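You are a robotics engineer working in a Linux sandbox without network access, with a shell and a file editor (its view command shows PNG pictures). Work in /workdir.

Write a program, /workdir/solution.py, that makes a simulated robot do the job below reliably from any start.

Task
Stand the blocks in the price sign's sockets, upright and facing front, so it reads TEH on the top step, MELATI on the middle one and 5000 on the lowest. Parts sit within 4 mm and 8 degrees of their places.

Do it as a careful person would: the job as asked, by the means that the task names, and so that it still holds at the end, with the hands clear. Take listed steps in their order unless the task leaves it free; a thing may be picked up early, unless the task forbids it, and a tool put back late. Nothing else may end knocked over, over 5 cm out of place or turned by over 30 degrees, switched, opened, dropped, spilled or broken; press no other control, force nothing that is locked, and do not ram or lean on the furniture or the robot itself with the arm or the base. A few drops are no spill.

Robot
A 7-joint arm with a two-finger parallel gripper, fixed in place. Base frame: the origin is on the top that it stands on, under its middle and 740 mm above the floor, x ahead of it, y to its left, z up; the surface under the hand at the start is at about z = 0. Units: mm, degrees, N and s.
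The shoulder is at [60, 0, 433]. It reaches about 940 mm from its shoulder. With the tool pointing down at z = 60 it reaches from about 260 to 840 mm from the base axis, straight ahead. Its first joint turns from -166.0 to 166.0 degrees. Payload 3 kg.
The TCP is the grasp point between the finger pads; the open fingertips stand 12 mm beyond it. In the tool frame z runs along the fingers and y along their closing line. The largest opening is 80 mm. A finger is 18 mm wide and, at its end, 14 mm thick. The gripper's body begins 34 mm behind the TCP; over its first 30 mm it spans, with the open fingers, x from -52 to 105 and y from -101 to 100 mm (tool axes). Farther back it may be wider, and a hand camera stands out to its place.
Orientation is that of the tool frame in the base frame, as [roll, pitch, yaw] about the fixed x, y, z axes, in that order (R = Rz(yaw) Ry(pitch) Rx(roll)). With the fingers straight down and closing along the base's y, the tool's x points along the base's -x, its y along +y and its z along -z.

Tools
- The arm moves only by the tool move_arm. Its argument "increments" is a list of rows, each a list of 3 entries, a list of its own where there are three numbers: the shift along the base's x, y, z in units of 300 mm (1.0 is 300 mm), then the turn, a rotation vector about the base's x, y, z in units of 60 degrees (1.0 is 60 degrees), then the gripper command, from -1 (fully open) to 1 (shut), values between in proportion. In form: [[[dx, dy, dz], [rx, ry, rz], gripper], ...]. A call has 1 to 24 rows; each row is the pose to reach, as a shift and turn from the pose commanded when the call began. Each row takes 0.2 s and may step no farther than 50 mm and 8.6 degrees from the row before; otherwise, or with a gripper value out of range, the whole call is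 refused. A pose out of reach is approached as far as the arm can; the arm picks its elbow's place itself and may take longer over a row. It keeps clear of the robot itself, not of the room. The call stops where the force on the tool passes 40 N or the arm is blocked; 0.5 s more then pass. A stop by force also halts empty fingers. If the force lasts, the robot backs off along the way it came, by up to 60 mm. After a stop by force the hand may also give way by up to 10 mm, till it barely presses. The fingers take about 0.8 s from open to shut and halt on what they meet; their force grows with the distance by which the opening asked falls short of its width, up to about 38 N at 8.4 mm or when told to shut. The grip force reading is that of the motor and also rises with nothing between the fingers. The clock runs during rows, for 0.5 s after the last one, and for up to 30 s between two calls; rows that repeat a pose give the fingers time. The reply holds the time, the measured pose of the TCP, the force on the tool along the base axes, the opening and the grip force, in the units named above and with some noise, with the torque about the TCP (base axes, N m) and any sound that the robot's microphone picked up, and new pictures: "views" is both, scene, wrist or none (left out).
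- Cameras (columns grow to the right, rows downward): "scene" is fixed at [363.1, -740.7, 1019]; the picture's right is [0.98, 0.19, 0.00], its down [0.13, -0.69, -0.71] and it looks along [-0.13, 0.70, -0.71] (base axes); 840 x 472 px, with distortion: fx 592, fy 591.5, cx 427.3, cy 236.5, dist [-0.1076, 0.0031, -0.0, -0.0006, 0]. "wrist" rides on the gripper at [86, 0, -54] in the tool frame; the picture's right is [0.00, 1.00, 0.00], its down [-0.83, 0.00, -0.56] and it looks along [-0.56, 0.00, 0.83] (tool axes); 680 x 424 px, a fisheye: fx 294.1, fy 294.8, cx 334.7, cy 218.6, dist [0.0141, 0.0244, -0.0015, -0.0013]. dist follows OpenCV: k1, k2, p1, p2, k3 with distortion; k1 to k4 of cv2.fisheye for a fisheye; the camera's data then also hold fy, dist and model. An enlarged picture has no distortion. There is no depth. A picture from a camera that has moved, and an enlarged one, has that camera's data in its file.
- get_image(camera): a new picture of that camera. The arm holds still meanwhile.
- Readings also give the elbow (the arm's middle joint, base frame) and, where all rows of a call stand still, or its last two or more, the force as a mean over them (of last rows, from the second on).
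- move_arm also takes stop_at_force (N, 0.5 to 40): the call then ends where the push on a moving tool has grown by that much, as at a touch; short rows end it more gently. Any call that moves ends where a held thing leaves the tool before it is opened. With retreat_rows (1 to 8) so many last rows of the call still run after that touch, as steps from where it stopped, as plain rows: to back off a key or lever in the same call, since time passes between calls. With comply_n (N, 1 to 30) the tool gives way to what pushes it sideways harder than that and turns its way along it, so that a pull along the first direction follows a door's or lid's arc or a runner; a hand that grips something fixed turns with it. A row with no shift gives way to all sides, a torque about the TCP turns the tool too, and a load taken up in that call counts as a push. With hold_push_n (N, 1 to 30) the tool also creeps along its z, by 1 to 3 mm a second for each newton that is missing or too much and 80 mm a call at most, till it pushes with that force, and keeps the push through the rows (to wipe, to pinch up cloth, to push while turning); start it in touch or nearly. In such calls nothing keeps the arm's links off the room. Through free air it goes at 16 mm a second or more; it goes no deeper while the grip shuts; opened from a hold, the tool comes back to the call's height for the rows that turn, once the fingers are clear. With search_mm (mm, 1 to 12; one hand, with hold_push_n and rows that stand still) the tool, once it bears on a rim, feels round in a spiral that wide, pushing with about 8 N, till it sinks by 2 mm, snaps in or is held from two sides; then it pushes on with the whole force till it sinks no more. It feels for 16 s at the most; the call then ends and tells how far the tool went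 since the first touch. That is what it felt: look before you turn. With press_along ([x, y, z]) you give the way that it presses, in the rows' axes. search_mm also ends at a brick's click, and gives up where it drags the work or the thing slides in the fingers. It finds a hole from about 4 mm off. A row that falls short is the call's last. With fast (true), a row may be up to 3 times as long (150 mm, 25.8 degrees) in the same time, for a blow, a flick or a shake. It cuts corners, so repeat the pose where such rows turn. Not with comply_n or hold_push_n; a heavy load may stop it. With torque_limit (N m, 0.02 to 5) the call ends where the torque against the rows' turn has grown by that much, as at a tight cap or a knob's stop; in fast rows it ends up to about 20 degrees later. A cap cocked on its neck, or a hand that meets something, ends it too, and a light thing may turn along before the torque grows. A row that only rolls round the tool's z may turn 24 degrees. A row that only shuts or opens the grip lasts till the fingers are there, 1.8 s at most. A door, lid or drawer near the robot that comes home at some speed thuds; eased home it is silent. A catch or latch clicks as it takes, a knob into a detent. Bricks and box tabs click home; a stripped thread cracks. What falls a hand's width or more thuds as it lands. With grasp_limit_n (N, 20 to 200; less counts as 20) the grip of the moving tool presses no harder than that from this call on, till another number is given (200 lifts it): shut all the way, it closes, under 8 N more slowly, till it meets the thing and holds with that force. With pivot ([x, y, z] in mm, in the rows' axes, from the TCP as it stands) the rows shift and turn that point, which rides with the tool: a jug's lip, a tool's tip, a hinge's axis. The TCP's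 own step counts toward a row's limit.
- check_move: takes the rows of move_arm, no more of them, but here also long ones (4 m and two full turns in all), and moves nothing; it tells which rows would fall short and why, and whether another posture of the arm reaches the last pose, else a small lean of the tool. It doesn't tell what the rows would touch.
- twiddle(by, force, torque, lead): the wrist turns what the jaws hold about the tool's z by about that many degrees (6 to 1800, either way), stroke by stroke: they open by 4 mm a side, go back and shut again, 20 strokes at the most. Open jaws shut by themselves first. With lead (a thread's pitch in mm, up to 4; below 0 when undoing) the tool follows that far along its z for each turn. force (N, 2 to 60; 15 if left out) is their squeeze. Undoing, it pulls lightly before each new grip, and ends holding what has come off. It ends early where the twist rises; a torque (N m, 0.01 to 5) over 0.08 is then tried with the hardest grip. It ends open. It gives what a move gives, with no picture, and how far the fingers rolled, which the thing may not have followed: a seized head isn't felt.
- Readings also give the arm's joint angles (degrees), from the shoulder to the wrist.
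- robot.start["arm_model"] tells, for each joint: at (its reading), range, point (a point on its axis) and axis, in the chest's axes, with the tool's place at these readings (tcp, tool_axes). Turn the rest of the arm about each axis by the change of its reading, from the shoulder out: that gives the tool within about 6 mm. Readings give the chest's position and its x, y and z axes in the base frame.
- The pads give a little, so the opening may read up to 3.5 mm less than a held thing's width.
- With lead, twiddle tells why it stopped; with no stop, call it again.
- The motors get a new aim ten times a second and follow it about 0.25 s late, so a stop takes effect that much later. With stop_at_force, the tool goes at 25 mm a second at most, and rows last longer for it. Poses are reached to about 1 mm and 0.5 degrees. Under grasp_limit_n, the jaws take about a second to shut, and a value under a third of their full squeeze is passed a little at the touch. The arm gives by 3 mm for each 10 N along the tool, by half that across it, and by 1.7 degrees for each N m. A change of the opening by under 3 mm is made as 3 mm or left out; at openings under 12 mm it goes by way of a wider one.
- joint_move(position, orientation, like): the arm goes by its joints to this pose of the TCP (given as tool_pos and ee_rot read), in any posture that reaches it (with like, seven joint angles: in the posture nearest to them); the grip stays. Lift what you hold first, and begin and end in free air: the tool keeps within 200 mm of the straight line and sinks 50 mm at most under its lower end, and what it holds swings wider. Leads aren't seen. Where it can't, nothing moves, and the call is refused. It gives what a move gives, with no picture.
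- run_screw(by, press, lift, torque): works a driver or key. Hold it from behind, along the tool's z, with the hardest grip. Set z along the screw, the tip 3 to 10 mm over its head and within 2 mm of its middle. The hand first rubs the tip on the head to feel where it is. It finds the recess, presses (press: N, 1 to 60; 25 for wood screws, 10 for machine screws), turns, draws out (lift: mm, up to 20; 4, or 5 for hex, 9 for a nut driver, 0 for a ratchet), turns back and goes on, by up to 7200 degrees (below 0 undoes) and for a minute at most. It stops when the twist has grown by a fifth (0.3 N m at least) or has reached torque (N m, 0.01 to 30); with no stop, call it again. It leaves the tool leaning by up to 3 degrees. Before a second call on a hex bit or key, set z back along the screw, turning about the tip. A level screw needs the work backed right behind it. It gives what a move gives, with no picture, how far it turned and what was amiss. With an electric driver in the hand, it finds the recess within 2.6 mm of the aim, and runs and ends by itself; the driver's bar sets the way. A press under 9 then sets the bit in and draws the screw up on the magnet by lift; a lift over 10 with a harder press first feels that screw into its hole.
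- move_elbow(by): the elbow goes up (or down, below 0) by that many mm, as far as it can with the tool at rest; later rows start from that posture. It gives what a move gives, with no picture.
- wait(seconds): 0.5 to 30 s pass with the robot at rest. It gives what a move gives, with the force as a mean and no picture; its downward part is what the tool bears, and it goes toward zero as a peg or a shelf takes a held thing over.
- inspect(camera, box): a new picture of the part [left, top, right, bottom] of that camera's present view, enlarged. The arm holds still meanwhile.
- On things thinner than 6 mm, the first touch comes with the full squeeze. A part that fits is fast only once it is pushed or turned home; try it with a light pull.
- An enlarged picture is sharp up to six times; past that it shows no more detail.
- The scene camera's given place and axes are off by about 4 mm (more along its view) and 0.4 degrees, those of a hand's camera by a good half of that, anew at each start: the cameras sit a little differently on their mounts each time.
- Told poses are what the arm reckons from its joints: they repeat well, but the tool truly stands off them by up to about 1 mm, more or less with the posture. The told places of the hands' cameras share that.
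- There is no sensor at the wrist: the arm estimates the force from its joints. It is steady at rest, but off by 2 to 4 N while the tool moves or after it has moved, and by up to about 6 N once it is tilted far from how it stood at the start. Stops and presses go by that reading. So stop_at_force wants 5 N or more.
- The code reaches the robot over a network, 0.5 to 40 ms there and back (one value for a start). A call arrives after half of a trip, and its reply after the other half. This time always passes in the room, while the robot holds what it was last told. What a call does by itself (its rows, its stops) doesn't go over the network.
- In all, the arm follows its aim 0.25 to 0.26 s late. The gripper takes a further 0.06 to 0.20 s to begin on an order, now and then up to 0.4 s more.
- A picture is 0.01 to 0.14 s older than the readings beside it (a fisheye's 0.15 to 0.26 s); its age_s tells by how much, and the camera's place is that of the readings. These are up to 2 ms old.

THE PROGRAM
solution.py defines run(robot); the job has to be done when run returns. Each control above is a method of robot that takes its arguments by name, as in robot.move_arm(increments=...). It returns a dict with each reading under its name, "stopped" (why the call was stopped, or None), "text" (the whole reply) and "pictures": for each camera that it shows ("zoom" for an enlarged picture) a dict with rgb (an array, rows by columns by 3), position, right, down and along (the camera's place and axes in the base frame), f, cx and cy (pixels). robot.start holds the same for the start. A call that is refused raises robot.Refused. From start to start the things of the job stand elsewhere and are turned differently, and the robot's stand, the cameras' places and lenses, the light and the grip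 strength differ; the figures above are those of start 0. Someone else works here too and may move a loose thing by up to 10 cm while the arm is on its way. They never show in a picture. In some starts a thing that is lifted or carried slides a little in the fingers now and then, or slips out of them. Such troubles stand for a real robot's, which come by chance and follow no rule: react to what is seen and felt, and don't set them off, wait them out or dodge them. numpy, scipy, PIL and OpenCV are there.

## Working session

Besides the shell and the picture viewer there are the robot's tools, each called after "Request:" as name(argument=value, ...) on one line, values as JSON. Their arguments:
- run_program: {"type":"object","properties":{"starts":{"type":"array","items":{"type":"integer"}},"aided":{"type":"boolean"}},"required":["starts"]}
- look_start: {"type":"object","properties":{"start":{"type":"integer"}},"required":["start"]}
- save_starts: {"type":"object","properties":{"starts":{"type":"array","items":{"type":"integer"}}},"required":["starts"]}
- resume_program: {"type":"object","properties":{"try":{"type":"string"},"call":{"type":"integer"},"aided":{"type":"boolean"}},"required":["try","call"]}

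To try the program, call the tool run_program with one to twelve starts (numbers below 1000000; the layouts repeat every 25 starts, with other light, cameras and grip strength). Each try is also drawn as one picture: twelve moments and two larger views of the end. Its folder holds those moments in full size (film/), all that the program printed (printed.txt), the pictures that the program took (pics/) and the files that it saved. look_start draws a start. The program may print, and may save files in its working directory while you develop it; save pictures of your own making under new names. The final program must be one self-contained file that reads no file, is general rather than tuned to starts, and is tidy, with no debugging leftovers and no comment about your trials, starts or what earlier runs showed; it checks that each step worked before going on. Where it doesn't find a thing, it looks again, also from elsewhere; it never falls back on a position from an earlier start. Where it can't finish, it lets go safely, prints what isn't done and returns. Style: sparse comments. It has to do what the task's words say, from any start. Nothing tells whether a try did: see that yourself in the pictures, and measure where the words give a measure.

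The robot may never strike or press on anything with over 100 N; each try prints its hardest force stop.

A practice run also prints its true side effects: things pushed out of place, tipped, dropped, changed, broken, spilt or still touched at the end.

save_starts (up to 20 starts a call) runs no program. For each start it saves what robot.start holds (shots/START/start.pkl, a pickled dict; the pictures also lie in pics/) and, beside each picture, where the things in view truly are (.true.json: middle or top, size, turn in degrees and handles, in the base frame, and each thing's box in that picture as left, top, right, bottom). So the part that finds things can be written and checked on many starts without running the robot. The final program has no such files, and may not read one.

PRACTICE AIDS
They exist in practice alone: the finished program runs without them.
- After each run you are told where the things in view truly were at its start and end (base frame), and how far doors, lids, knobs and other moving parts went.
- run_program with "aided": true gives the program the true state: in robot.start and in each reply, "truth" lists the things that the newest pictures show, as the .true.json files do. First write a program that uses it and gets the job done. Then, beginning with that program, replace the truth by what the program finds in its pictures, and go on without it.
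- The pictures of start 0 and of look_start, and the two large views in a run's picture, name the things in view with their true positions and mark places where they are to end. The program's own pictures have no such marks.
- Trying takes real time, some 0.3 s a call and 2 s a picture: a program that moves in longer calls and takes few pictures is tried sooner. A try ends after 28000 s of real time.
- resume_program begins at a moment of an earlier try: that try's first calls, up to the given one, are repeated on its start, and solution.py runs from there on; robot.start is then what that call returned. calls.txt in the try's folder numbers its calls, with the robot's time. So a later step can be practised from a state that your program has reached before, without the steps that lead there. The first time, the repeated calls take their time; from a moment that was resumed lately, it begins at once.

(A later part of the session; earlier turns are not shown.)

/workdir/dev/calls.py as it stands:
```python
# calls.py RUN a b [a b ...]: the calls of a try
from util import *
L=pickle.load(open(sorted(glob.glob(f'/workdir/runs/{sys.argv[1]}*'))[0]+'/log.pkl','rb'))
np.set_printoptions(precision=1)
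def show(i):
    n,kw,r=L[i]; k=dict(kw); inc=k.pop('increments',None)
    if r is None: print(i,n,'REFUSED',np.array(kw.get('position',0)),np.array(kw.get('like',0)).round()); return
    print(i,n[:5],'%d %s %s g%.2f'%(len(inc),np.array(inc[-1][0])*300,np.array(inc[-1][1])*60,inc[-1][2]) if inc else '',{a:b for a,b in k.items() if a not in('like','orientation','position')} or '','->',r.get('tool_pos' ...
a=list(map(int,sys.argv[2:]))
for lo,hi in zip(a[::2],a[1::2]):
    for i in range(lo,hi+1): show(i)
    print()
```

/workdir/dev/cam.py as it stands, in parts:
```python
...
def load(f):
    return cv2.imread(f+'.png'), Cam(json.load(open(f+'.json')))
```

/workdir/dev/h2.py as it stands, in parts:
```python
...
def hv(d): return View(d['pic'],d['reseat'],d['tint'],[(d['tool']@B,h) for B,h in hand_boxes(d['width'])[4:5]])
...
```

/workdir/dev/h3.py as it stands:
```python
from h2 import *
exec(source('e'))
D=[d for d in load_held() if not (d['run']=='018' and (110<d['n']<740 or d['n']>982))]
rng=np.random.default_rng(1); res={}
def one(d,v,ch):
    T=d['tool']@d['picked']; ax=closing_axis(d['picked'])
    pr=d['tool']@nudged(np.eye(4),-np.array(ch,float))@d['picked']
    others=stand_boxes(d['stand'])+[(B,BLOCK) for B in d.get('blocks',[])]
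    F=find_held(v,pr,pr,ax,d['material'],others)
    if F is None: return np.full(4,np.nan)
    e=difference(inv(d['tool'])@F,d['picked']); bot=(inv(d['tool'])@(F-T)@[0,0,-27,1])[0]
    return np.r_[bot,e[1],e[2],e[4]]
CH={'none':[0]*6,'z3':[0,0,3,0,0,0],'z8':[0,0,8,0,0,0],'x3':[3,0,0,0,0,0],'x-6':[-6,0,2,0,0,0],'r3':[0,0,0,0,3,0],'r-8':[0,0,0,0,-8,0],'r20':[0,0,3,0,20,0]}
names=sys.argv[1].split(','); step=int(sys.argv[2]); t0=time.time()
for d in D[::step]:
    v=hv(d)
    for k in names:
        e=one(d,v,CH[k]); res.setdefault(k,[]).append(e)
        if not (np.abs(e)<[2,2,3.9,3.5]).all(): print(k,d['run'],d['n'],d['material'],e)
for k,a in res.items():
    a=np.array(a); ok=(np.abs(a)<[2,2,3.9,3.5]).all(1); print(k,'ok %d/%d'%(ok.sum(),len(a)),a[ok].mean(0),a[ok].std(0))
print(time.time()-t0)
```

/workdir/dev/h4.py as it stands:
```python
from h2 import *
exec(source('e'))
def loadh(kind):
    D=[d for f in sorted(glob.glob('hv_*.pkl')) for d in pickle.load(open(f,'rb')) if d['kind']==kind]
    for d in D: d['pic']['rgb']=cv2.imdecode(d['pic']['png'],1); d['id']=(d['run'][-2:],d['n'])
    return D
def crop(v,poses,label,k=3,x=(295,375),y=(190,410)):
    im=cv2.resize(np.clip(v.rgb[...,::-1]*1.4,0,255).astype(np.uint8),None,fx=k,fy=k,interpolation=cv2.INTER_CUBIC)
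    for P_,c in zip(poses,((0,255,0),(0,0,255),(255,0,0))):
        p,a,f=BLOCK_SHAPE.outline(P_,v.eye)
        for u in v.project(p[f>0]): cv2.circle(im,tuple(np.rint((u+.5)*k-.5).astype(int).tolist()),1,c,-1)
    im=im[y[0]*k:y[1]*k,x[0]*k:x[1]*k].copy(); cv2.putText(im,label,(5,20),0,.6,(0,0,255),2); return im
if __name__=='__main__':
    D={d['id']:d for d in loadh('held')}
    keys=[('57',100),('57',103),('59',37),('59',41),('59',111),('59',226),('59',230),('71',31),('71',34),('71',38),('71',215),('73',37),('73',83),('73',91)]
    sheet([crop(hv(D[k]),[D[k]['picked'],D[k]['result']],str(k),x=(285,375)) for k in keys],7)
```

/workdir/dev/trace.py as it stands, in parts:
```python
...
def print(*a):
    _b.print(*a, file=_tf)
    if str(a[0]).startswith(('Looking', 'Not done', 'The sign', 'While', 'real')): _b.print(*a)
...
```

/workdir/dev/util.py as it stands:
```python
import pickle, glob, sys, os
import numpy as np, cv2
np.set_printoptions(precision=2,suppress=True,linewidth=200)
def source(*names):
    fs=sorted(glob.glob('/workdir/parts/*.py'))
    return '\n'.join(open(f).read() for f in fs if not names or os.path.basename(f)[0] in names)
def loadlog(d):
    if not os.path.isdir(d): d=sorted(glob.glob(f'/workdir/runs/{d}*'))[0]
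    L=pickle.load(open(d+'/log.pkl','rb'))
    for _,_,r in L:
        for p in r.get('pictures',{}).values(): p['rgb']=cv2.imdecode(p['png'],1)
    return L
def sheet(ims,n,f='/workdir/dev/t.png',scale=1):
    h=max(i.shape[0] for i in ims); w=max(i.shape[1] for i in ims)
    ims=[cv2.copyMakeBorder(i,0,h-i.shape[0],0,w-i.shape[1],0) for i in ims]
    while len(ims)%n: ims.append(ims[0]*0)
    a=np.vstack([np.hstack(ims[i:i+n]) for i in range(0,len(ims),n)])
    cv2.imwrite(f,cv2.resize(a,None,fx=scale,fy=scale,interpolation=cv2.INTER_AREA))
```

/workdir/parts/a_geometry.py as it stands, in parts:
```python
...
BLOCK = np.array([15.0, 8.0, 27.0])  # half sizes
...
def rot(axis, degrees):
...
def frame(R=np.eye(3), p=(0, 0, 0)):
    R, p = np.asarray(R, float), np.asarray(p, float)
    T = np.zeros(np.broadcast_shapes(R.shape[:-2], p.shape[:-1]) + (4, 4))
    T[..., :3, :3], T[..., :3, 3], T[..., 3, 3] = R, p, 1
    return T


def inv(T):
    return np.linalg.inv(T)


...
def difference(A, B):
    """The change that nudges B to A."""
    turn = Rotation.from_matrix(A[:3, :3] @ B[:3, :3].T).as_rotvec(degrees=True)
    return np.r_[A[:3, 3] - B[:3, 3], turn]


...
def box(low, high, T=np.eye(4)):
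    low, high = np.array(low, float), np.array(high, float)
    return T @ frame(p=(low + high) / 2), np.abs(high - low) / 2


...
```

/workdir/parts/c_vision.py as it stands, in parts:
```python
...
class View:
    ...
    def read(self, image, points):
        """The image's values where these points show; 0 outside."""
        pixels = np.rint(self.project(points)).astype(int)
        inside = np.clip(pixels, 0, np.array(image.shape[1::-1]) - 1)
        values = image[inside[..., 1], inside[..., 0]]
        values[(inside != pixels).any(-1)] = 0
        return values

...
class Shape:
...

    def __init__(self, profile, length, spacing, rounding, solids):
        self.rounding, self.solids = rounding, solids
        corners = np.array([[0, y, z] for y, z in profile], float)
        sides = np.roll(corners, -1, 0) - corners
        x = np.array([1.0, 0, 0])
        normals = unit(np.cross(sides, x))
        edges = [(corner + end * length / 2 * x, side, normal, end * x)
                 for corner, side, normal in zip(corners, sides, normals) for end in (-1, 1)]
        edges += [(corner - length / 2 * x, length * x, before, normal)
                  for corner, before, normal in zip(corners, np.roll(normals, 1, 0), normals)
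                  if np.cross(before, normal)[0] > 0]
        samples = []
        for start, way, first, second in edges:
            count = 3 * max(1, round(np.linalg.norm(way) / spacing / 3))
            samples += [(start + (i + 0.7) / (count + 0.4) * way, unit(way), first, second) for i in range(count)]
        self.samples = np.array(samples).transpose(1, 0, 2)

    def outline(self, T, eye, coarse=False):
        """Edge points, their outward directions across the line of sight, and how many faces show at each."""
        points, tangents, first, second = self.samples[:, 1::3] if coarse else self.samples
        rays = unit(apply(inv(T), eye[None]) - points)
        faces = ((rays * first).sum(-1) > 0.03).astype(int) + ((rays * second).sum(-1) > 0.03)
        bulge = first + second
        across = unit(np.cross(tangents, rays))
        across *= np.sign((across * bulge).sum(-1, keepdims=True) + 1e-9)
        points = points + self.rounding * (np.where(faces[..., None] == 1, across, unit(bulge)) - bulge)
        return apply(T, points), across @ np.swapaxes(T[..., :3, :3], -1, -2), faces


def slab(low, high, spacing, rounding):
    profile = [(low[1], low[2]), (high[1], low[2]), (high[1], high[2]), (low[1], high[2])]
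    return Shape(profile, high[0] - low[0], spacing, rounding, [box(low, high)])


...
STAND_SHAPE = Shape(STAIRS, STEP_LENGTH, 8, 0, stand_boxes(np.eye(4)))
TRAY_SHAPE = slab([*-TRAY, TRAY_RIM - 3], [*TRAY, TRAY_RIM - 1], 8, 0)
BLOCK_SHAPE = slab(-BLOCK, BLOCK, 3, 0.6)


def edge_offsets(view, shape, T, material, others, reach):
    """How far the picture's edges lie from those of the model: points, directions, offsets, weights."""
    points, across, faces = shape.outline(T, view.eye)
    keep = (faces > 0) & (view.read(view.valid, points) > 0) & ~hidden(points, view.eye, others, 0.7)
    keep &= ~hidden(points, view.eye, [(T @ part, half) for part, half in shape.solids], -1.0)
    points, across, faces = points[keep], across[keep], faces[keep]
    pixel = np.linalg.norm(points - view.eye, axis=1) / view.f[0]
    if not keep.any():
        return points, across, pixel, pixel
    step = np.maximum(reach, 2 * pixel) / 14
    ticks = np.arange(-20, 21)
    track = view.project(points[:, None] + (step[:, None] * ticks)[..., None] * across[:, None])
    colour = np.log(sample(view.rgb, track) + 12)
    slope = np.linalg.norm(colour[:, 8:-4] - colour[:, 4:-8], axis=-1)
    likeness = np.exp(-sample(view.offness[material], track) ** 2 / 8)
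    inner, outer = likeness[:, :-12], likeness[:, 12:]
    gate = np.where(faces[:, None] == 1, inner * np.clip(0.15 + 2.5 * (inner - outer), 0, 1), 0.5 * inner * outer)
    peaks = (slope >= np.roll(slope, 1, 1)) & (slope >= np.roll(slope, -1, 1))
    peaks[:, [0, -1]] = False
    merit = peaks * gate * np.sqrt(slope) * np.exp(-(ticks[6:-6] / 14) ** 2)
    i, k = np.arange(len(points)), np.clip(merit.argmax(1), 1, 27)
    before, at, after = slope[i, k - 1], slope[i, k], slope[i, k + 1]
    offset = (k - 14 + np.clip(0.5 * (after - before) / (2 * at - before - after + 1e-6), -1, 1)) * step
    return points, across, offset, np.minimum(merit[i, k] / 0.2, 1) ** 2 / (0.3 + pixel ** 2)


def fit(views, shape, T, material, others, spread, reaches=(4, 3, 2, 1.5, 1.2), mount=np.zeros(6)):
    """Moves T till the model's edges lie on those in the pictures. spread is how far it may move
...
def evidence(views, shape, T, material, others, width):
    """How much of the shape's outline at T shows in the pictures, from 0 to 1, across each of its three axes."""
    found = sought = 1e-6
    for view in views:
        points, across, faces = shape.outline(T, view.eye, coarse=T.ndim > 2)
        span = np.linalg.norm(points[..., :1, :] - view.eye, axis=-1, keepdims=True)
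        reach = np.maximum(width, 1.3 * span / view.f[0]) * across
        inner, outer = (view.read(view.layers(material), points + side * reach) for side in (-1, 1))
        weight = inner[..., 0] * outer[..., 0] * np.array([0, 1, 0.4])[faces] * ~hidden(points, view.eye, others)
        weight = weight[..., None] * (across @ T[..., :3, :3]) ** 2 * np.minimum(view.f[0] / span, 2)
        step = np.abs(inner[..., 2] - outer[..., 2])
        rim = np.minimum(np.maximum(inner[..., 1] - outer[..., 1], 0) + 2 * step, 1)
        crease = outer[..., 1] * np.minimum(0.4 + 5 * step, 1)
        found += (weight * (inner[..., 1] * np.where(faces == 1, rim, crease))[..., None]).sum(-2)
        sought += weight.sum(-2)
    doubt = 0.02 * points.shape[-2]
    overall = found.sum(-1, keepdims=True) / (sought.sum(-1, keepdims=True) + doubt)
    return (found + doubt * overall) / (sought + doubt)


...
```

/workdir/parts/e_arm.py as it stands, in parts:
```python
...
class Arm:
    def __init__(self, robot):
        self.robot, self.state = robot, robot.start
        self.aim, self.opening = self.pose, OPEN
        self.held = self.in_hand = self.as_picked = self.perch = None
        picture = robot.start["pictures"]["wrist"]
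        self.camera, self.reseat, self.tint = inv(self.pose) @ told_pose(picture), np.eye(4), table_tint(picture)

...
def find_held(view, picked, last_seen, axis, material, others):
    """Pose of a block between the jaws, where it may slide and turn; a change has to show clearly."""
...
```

View /workdir/dev/t.png

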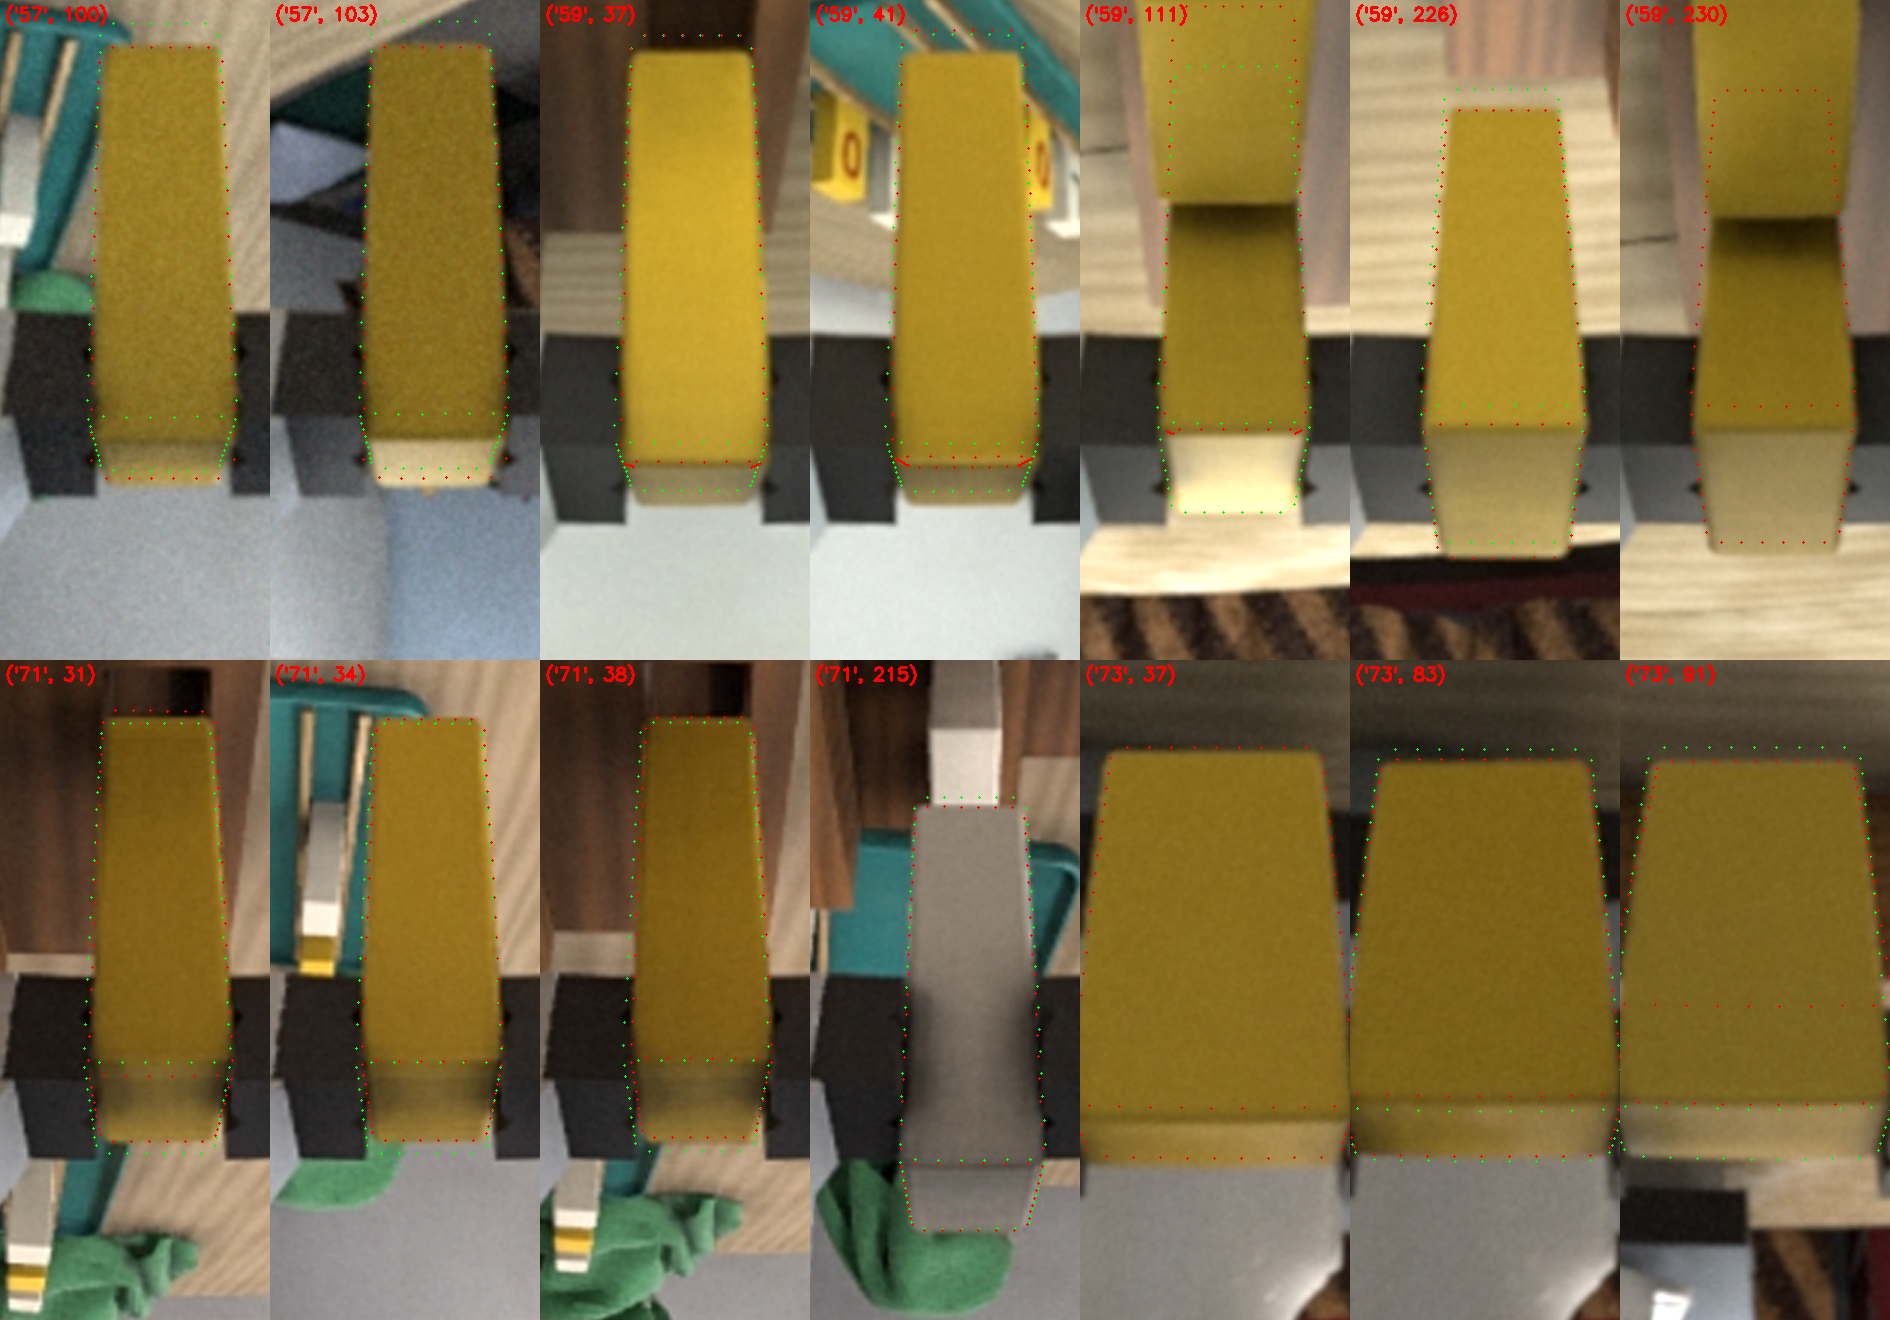

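```bash
cd /workdir && cp -r parts /tmp/parts_v1 && python3 - <<'EOF'
def sub(f,a,b):
    s=open('parts/'+f).read(); assert s.count(a)==1,(f,a,s.count(a)); open('parts/'+f,'w').write(s.replace(a,b))
sub('c_vision.py','''    def __init__(self, profile, length, spacing, rounding, solids):
        self.rounding, self.solids = rounding, solids
''','''    def __init__(self, profile, length, spacing, rounding, solids, gloss=0.0):
        self.rounding, self.solids = rounding, solids
        self.gloss = gloss  # a face seen at a lower cosine than this mirrors its surroundings
''')
sub('c_vision.py','''        """Edge points, their outward directions across the line of sight, and how many faces show at each."""''',
'''        """Edge points, their outward directions across the line of sight, how many faces show at each,
        and whether one of these may have lost its colour."""''')
sub('c_vision.py','''        faces = ((rays * first).sum(-1) > 0.03).astype(int) + ((rays * second).sum(-1) > 0.03)
''','''        cosines = np.array([(rays * first).sum(-1), (rays * second).sum(-1)])
        faces, glossy = (cosines > 0.03).sum(0), ((cosines > 0.03) & (cosines < self.gloss)).any(0)
''')
sub('c_vision.py',"-1, -2), faces\n","-1, -2), faces, glossy\n")
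sub('c_vision.py',"def slab(low, high, spacing, rounding):","def slab(low, high, spacing, rounding, gloss=0.0):")
sub('c_vision.py',"[box(low, high)])","[box(low, high)], gloss)")
sub('c_vision.py',"BLOCK_SHAPE = slab(-BLOCK, BLOCK, 3, 0.6)\n","BLOCK_SHAPE = slab(-BLOCK, BLOCK, 3, 0.6)\nHELD_SHAPE = slab(-BLOCK, BLOCK, 3, 0.6, gloss=0.55)\n")
sub('c_vision.py',"    points, across, faces = shape.outline(T, view.eye)\n","    points, across, faces, glossy = shape.outline(T, view.eye)\n")
sub('c_vision.py',"points, across, faces = points[keep], across[keep], faces[keep]","points, across, faces, glossy = points[keep], across[keep], faces[keep], glossy[keep]")
sub('c_vision.py',"merit = peaks * gate * np.sqrt","merit = peaks * np.maximum(gate, 0.4 * glossy[:, None]) * np.sqrt")
sub('c_vision.py',"points, across, faces = shape.outline(T, view.eye, coarse","points, across, faces, glossy = shape.outline(T, view.eye, coarse")
sub('c_vision.py','''        found += (weight * (inner[..., 1] * np.where(faces == 1, rim, crease))[..., None]).sum(-2)
''','''        contrast = np.minimum(np.abs(inner[..., 1] - outer[..., 1]) + 4 * step, 0.9)
        shown = np.maximum(inner[..., 1] * np.where(faces == 1, rim, crease), glossy * contrast)
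        found += (weight * shown[..., None]).sum(-2)
''')
s=open('parts/e_arm.py').read().replace('BLOCK_SHAPE','HELD_SHAPE'); open('parts/e_arm.py','w').write(s)
EOF
cd dev; sed -i 's/p,a,f=BLOCK_SHAPE.outline(P_,v.eye)/p,a,f,_=BLOCK_SHAPE.outline(P_,v.eye)/' h4.py; cat > h5.py <<'EOF'
from h4 import *
D=loadh('held'); bad=[]; ims=[]
for d in D:
    v=hv(d); P_=d['picked']; F=find_held(v,P_,P_,d['axis'],d['material'],d['others'])
    e=difference(inv(d['tool'])@F,inv(d['tool'])@P_)
    if np.abs(e).max()>.01:
        print(d['id'],e.round(1),[evidence([v],HELD_SHAPE,T,d['material'],d['others'],.6).round(2) for T in (P_,F)]); ims.append(crop(v,[P_,F],str(d['id']),x=(285,375),k=2))
print(len(D),len(ims)); sheet(ims[:20],10)
EOF
OMP_NUM_THREADS=1 python3 h5.py > o1.txt & OMP_NUM_THREADS=1 python3 h3.py none 1; OMP_NUM_THREADS=1 python3 h3.py z8,x3,x-6,r3,r-8,r20 4 | tail -7; wait; cat o1.txt
```

```text
none 018 895 white [ 3.52  0.52 -4.7   1.74]
none 018 897 white [ 2.09  0.5  -4.19  0.81]
none ok 86/88 [ 0.  0. -0. -0.] [0. 0. 0. 0.]
20.76033854484558
z8 ok 19/22 [ 0.38  0.07 -1.54 -0.13] [0.71 0.41 0.67 0.67]
x3 ok 9/22 [-0.1  -0.07 -0.71  0.5 ] [0.6  0.48 0.69 0.57]
x-6 ok 18/22 [ 0.51  0.06 -1.67 -0.31] [0.72 0.42 0.69 0.58]
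r3 ok 7/22 [ 0.56  0.07 -0.81  0.36] [0.95 0.48 1.27 1.5 ]
r-8 ok 17/22 [ 0.33  0.1  -1.33  0.48] [0.79 0.33 0.79 1.06]
r20 ok 18/22 [-0.47  0.14 -0.71 -0.02] [0.55 0.39 0.63 0.71]
26.980960845947266
('57', 100) [-3.   0.1 -0.7  0.  -0.3 -0. ] [array([0.3 , 0.85, 0.41]), array([0.96, 0.94, 0.86])]
('59', 226) [-2.7  0.2 -1.1 -0.  -0.9  0. ] [array([0.21, 0.73, 0.28]), array([0.97, 0.95, 0.94])]
('59', 228) [-2.2  0.4 -1.8 -0.  -1.2 -0. ] [array([0.18, 0.63, 0.21]), array([0.92, 0.94, 0.9 ])]
('59', 230) [-2.4  0.1 -0.7  0.   1.5 -0. ] [array([0.45, 0.81, 0.31]), array([0.81, 0.89, 0.76])]
('59', 233) [-2.6  0.2 -1.4 -0.  -0.7  0. ] [array([0.2 , 0.75, 0.24]), array([0.98, 0.96, 0.94])]
('59', 235) [-2.6  0.3 -1.5 -0.  -0.9 -0. ] [array([0.19, 0.67, 0.23]), array([0.96, 0.95, 0.93])]
('71', 34) [-0.7  0.3  2.1  0.   3.   0. ] [array([0.61, 0.91, 0.45]), array([0.98, 0.99, 0.96])]
('71', 215) [-2.3 -0.   0.8 -0.  -0.   0. ] [array([0.39, 0.72, 0.63]), array([0.84, 0.76, 0.81])]
('71', 217) [-3.2  0.2  0.5 -0.   0.5  0. ] [array([0.41, 0.74, 0.7 ]), array([0.85, 0.83, 0.91])]
('73', 83) [-1.4 -0.1  1.2  0.  -4.  -0. ] [array([0.86, 0.31, 0.43]), array([0.99, 0.94, 0.86])]
('73', 91) [-2.   0.1  0.8  0.  -3.  -0. ] [array([0.87, 0.35, 0.58]), array([0.89, 0.91, 0.8 ])]
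('73', 97) [-1.6  0.1  1.1  0.  -4.3 -0. ] [array([0.93, 0.37, 0.61]), array([0.99, 0.99, 0.98])]
('73', 103) [-1.3  0.1  0.7  0.  -3.3 -0. ] [array([0.86, 0.33, 0.5 ]), array([0.93, 0.92, 0.8 ])]
('73', 105) [-1.7  0.2  0.4  0.  -5.7 -0. ] [array([0.83, 0.34, 0.57]), array([0.97, 0.9 , 0.77])]
141 14
```

View /workdir/dev/t.png

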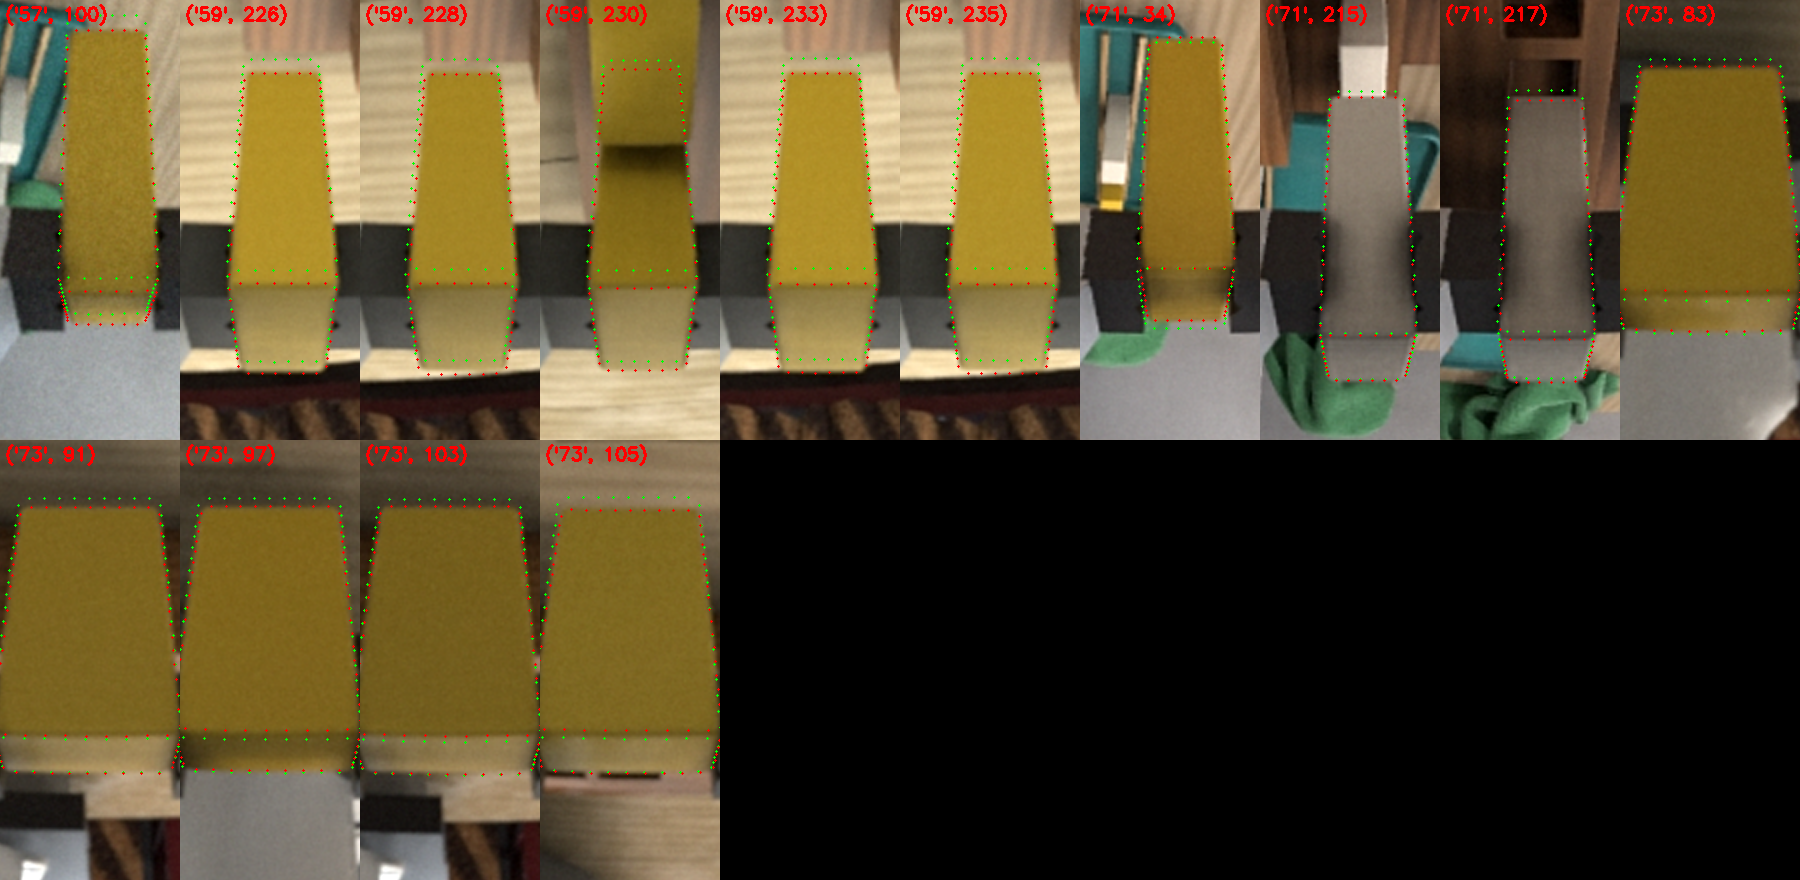

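```bash
cd /workdir/dev && python3 calls.py 020_start59 236 242 | cut -c1-200; sed -n '/^\[1[789][0-9]\]\|^\[2[0-2][0-9]\]/p' ../runs/020_start59/trace.txt | grep -v look_at | cut -c1-150; cat > s1.py <<'EOF'
from h4 import *
D=loadh('stand')[int(sys.argv[1])::2]; R={}
CH={'none':[0,0,0],'x8':[8,0,0],'x15':[15,0,0],'x-38':[-38,0,0],'x76':[76,0,0],'y10':[0,10,0],'y-50':[0,-50,0],'r6':[0,0,6]}
for d in D:
    v=hv(d)
    for k,(x,y,r) in CH.items():
        M=frame(rot(2,r),[x,y,0]); S=d['stand']@M; W=S@inv(d['stand'])
        others=d['others'][:6]+[(W@T if T[2,3]>36 else T,h) for T,h in d['others'][6:]]
        T=fit([v],STAND_SHAPE,S,'stand',others,[3,3,0,0,0,1.5]); ev=evidence([v],STAND_SHAPE,T,'stand',others,2)[:2].min()
        err=np.abs(difference(T,d['stand'])).max()
        R.setdefault((d['adopt'],k),[]).append((ev,err,d['id']))
pickle.dump(R,open('s1_%s.pkl'%sys.argv[1],'wb'))
EOF
OMP_NUM_THREADS=1 python3 s1.py 0 & OMP_NUM_THREADS=1 python3 s1.py 1; wait; python3 - <<'EOF'
from util import *
A,B=[pickle.load(open('s1_%d.pkl'%i,'rb')) for i in (0,1)]
for k in sorted(set(A)|set(B)):
    r=A.get(k,[])+B.get(k,[]); a=np.array([x[:2] for x in r]); wrong=a[:,1]>3
    print(k,len(a),'wrong',wrong.sum(),'ev pct',np.percentile(a[wrong if k[1]!='none' and wrong.any() else slice(None),0],[0,5,25,50,75,95,100]), 'err95 %.1f'%np.percentile(a[:,1],95) if k[1]=='none' else '')
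EOF
```

```text
236 move_ 5 [   0.4   -0.3 -116.9] [-0. -0. -0.] g1.00 {'stop_at_force': 9.0} -> [586.3, 193.1, 84.5] F [-0.4, 0.1, -1.7] w 16.0 q [  19   39    1  121   -4   20 -103]   
237 move_ 1 [0. 0. 0.] [0. 0. 0.] g1.00 {'views': 'wrist'} -> [586.2, 193.1, 84.8] F [-0.5, -0.1, -1.8] w 16.0 q [  19   39    1  121   -4   20 -103]   
238 move_ 1 [ 0. -0. -7.] [-0.  0.  0.] g1.00 {'stop_at_force': 9.0} -> [585.9, 193.0, 78.0] F [0.7, 1.5, -0.3] w 16.0 q [  19   40    1  120   -4   19 -103]   
239 move_ 5 [  0.    0.  -18.5] [0. 0. 0.] g1.00 {'stop_at_force': 18.0} -> [586.0, 194.9, 70.3] F [-1.6, 2.9, -0.2] w 16.0 q [  18   42    2  120   -4   19 -103]  stopped in row 5: the force on the t
240 move_ 2 [0. 0. 0.] [0. 0. 0.] g1.00 {'hold_push_n': 8, 'search_mm': 4, 'press_along': [0, 0, -1]} -> [585.5, 195.1, 61.7] F [0.2, -0.6, 0.3] w 16.0 q [  20   43    1  119   -5   19 -102]  stopped 
241 move_ 1 [0. 0. 0.] [0. 0. 0.] g0.40  -> [585.4, 195.1, 61.6] F [2.8, -0.8, -2.0] w 23.9 q [  20   43    1  119   -5   18 -102]   
242 move_ 6 [  0.    0.  140.1] [0. 0. 0.] g0.40  -> [584.9, 195.4, 201.9] F [1.1, -1.4, -2.5] w 23.9 q [  17   23    3  125   -5   32 -102]   

[173]   refit 0 True [-0.  -0.3 -0.   0.  -0.   0.7] ev [0.98, 0.98, 0.96]
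[176] survey t=346
[217]   survey -> stand [570.5 115.5  -0. ] y126.1 up[0.0, -0.0, 1.0] tight [] reseat [-0.37, 0.78, -1.58, -0.03, 0.01, 0.02] trays ['[711.3 344.3  -0
[217] pick t=418 0 [377. 360.  27.] cost 28 y [ 0.  0. 21.] tilt 0 play 16 q [ 46.  13.   2. 141.  -1.  25.   3.] rest None
[220]   refit 0 True [ 2.2 -1.3 -0.   0.  -0.   0.2] ev [0.9, 0.97, 0.92]
[226]   held False vs picked [-3.   0.2 -0.6 -0.  -0.8  0. ] ev [0.85, 0.81, 0.6]
[226]   stand [ 0.2  0.  -0.2] ev [0.55, 0.8, 0.74]
[228]   held True vs picked [-3.1  0.5 -0.7 -0.  -0.8  0. ] ev [0.83, 0.79, 0.57]
[228]   stand [-0.  -0.1  0.1] ev [0.59, 0.81, 0.77]
(False, 'none') 60 wrong 0 ev pct [0.29 0.52 0.72 0.78 0.83 0.89 0.93] err95 0.9
(False, 'r6') 60 wrong 60 ev pct [0.14 0.18 0.24 0.31 0.37 0.54 0.58] 
(False, 'x-38') 60 wrong 60 ev pct [0.03 0.15 0.2  0.32 0.5  0.72 0.83] 
(False, 'x15') 60 wrong 60 ev pct [0.05 0.12 0.21 0.42 0.59 0.78 0.81] 
(False, 'x76') 60 wrong 60 ev pct [0.06 0.1  0.18 0.33 0.47 0.65 0.72] 
(False, 'x8') 60 wrong 60 ev pct [0.07 0.11 0.18 0.44 0.64 0.8  0.84] 
(False, 'y-50') 60 wrong 60 ev pct [0.03 0.04 0.12 0.22 0.3  0.43 0.5 ] 
(False, 'y10') 60 wrong 60 ev pct [0.03 0.08 0.15 0.2  0.32 0.47 0.62] 
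(True, 'none') 70 wrong 0 ev pct [0.54 0.58 0.77 0.88 0.92 0.95 0.97] err95 1.4
(True, 'r6') 70 wrong 70 ev pct [0.14 0.16 0.24 0.27 0.31 0.38 0.41] 
(True, 'x-38') 70 wrong 70 ev pct [0.04 0.09 0.16 0.21 0.26 0.34 0.51] 
(True, 'x15') 70 wrong 70 ev pct [0.07 0.1  0.16 0.23 0.31 0.41 0.56] 
(True, 'x76') 70 wrong 70 ev pct [0.09 0.12 0.17 0.22 0.3  0.38 0.41] 
(True, 'x8') 70 wrong 70 ev pct [0.08 0.1  0.15 0.21 0.31 0.42 0.53] 
(True, 'y-50') 70 wrong 70 ev pct [0.02 0.03 0.11 0.17 0.27 0.44 0.57] 
(True, 'y10') 70 wrong 70 ev pct [0.08 0.1  0.18 0.27 0.37 0.43 0.48] 
```

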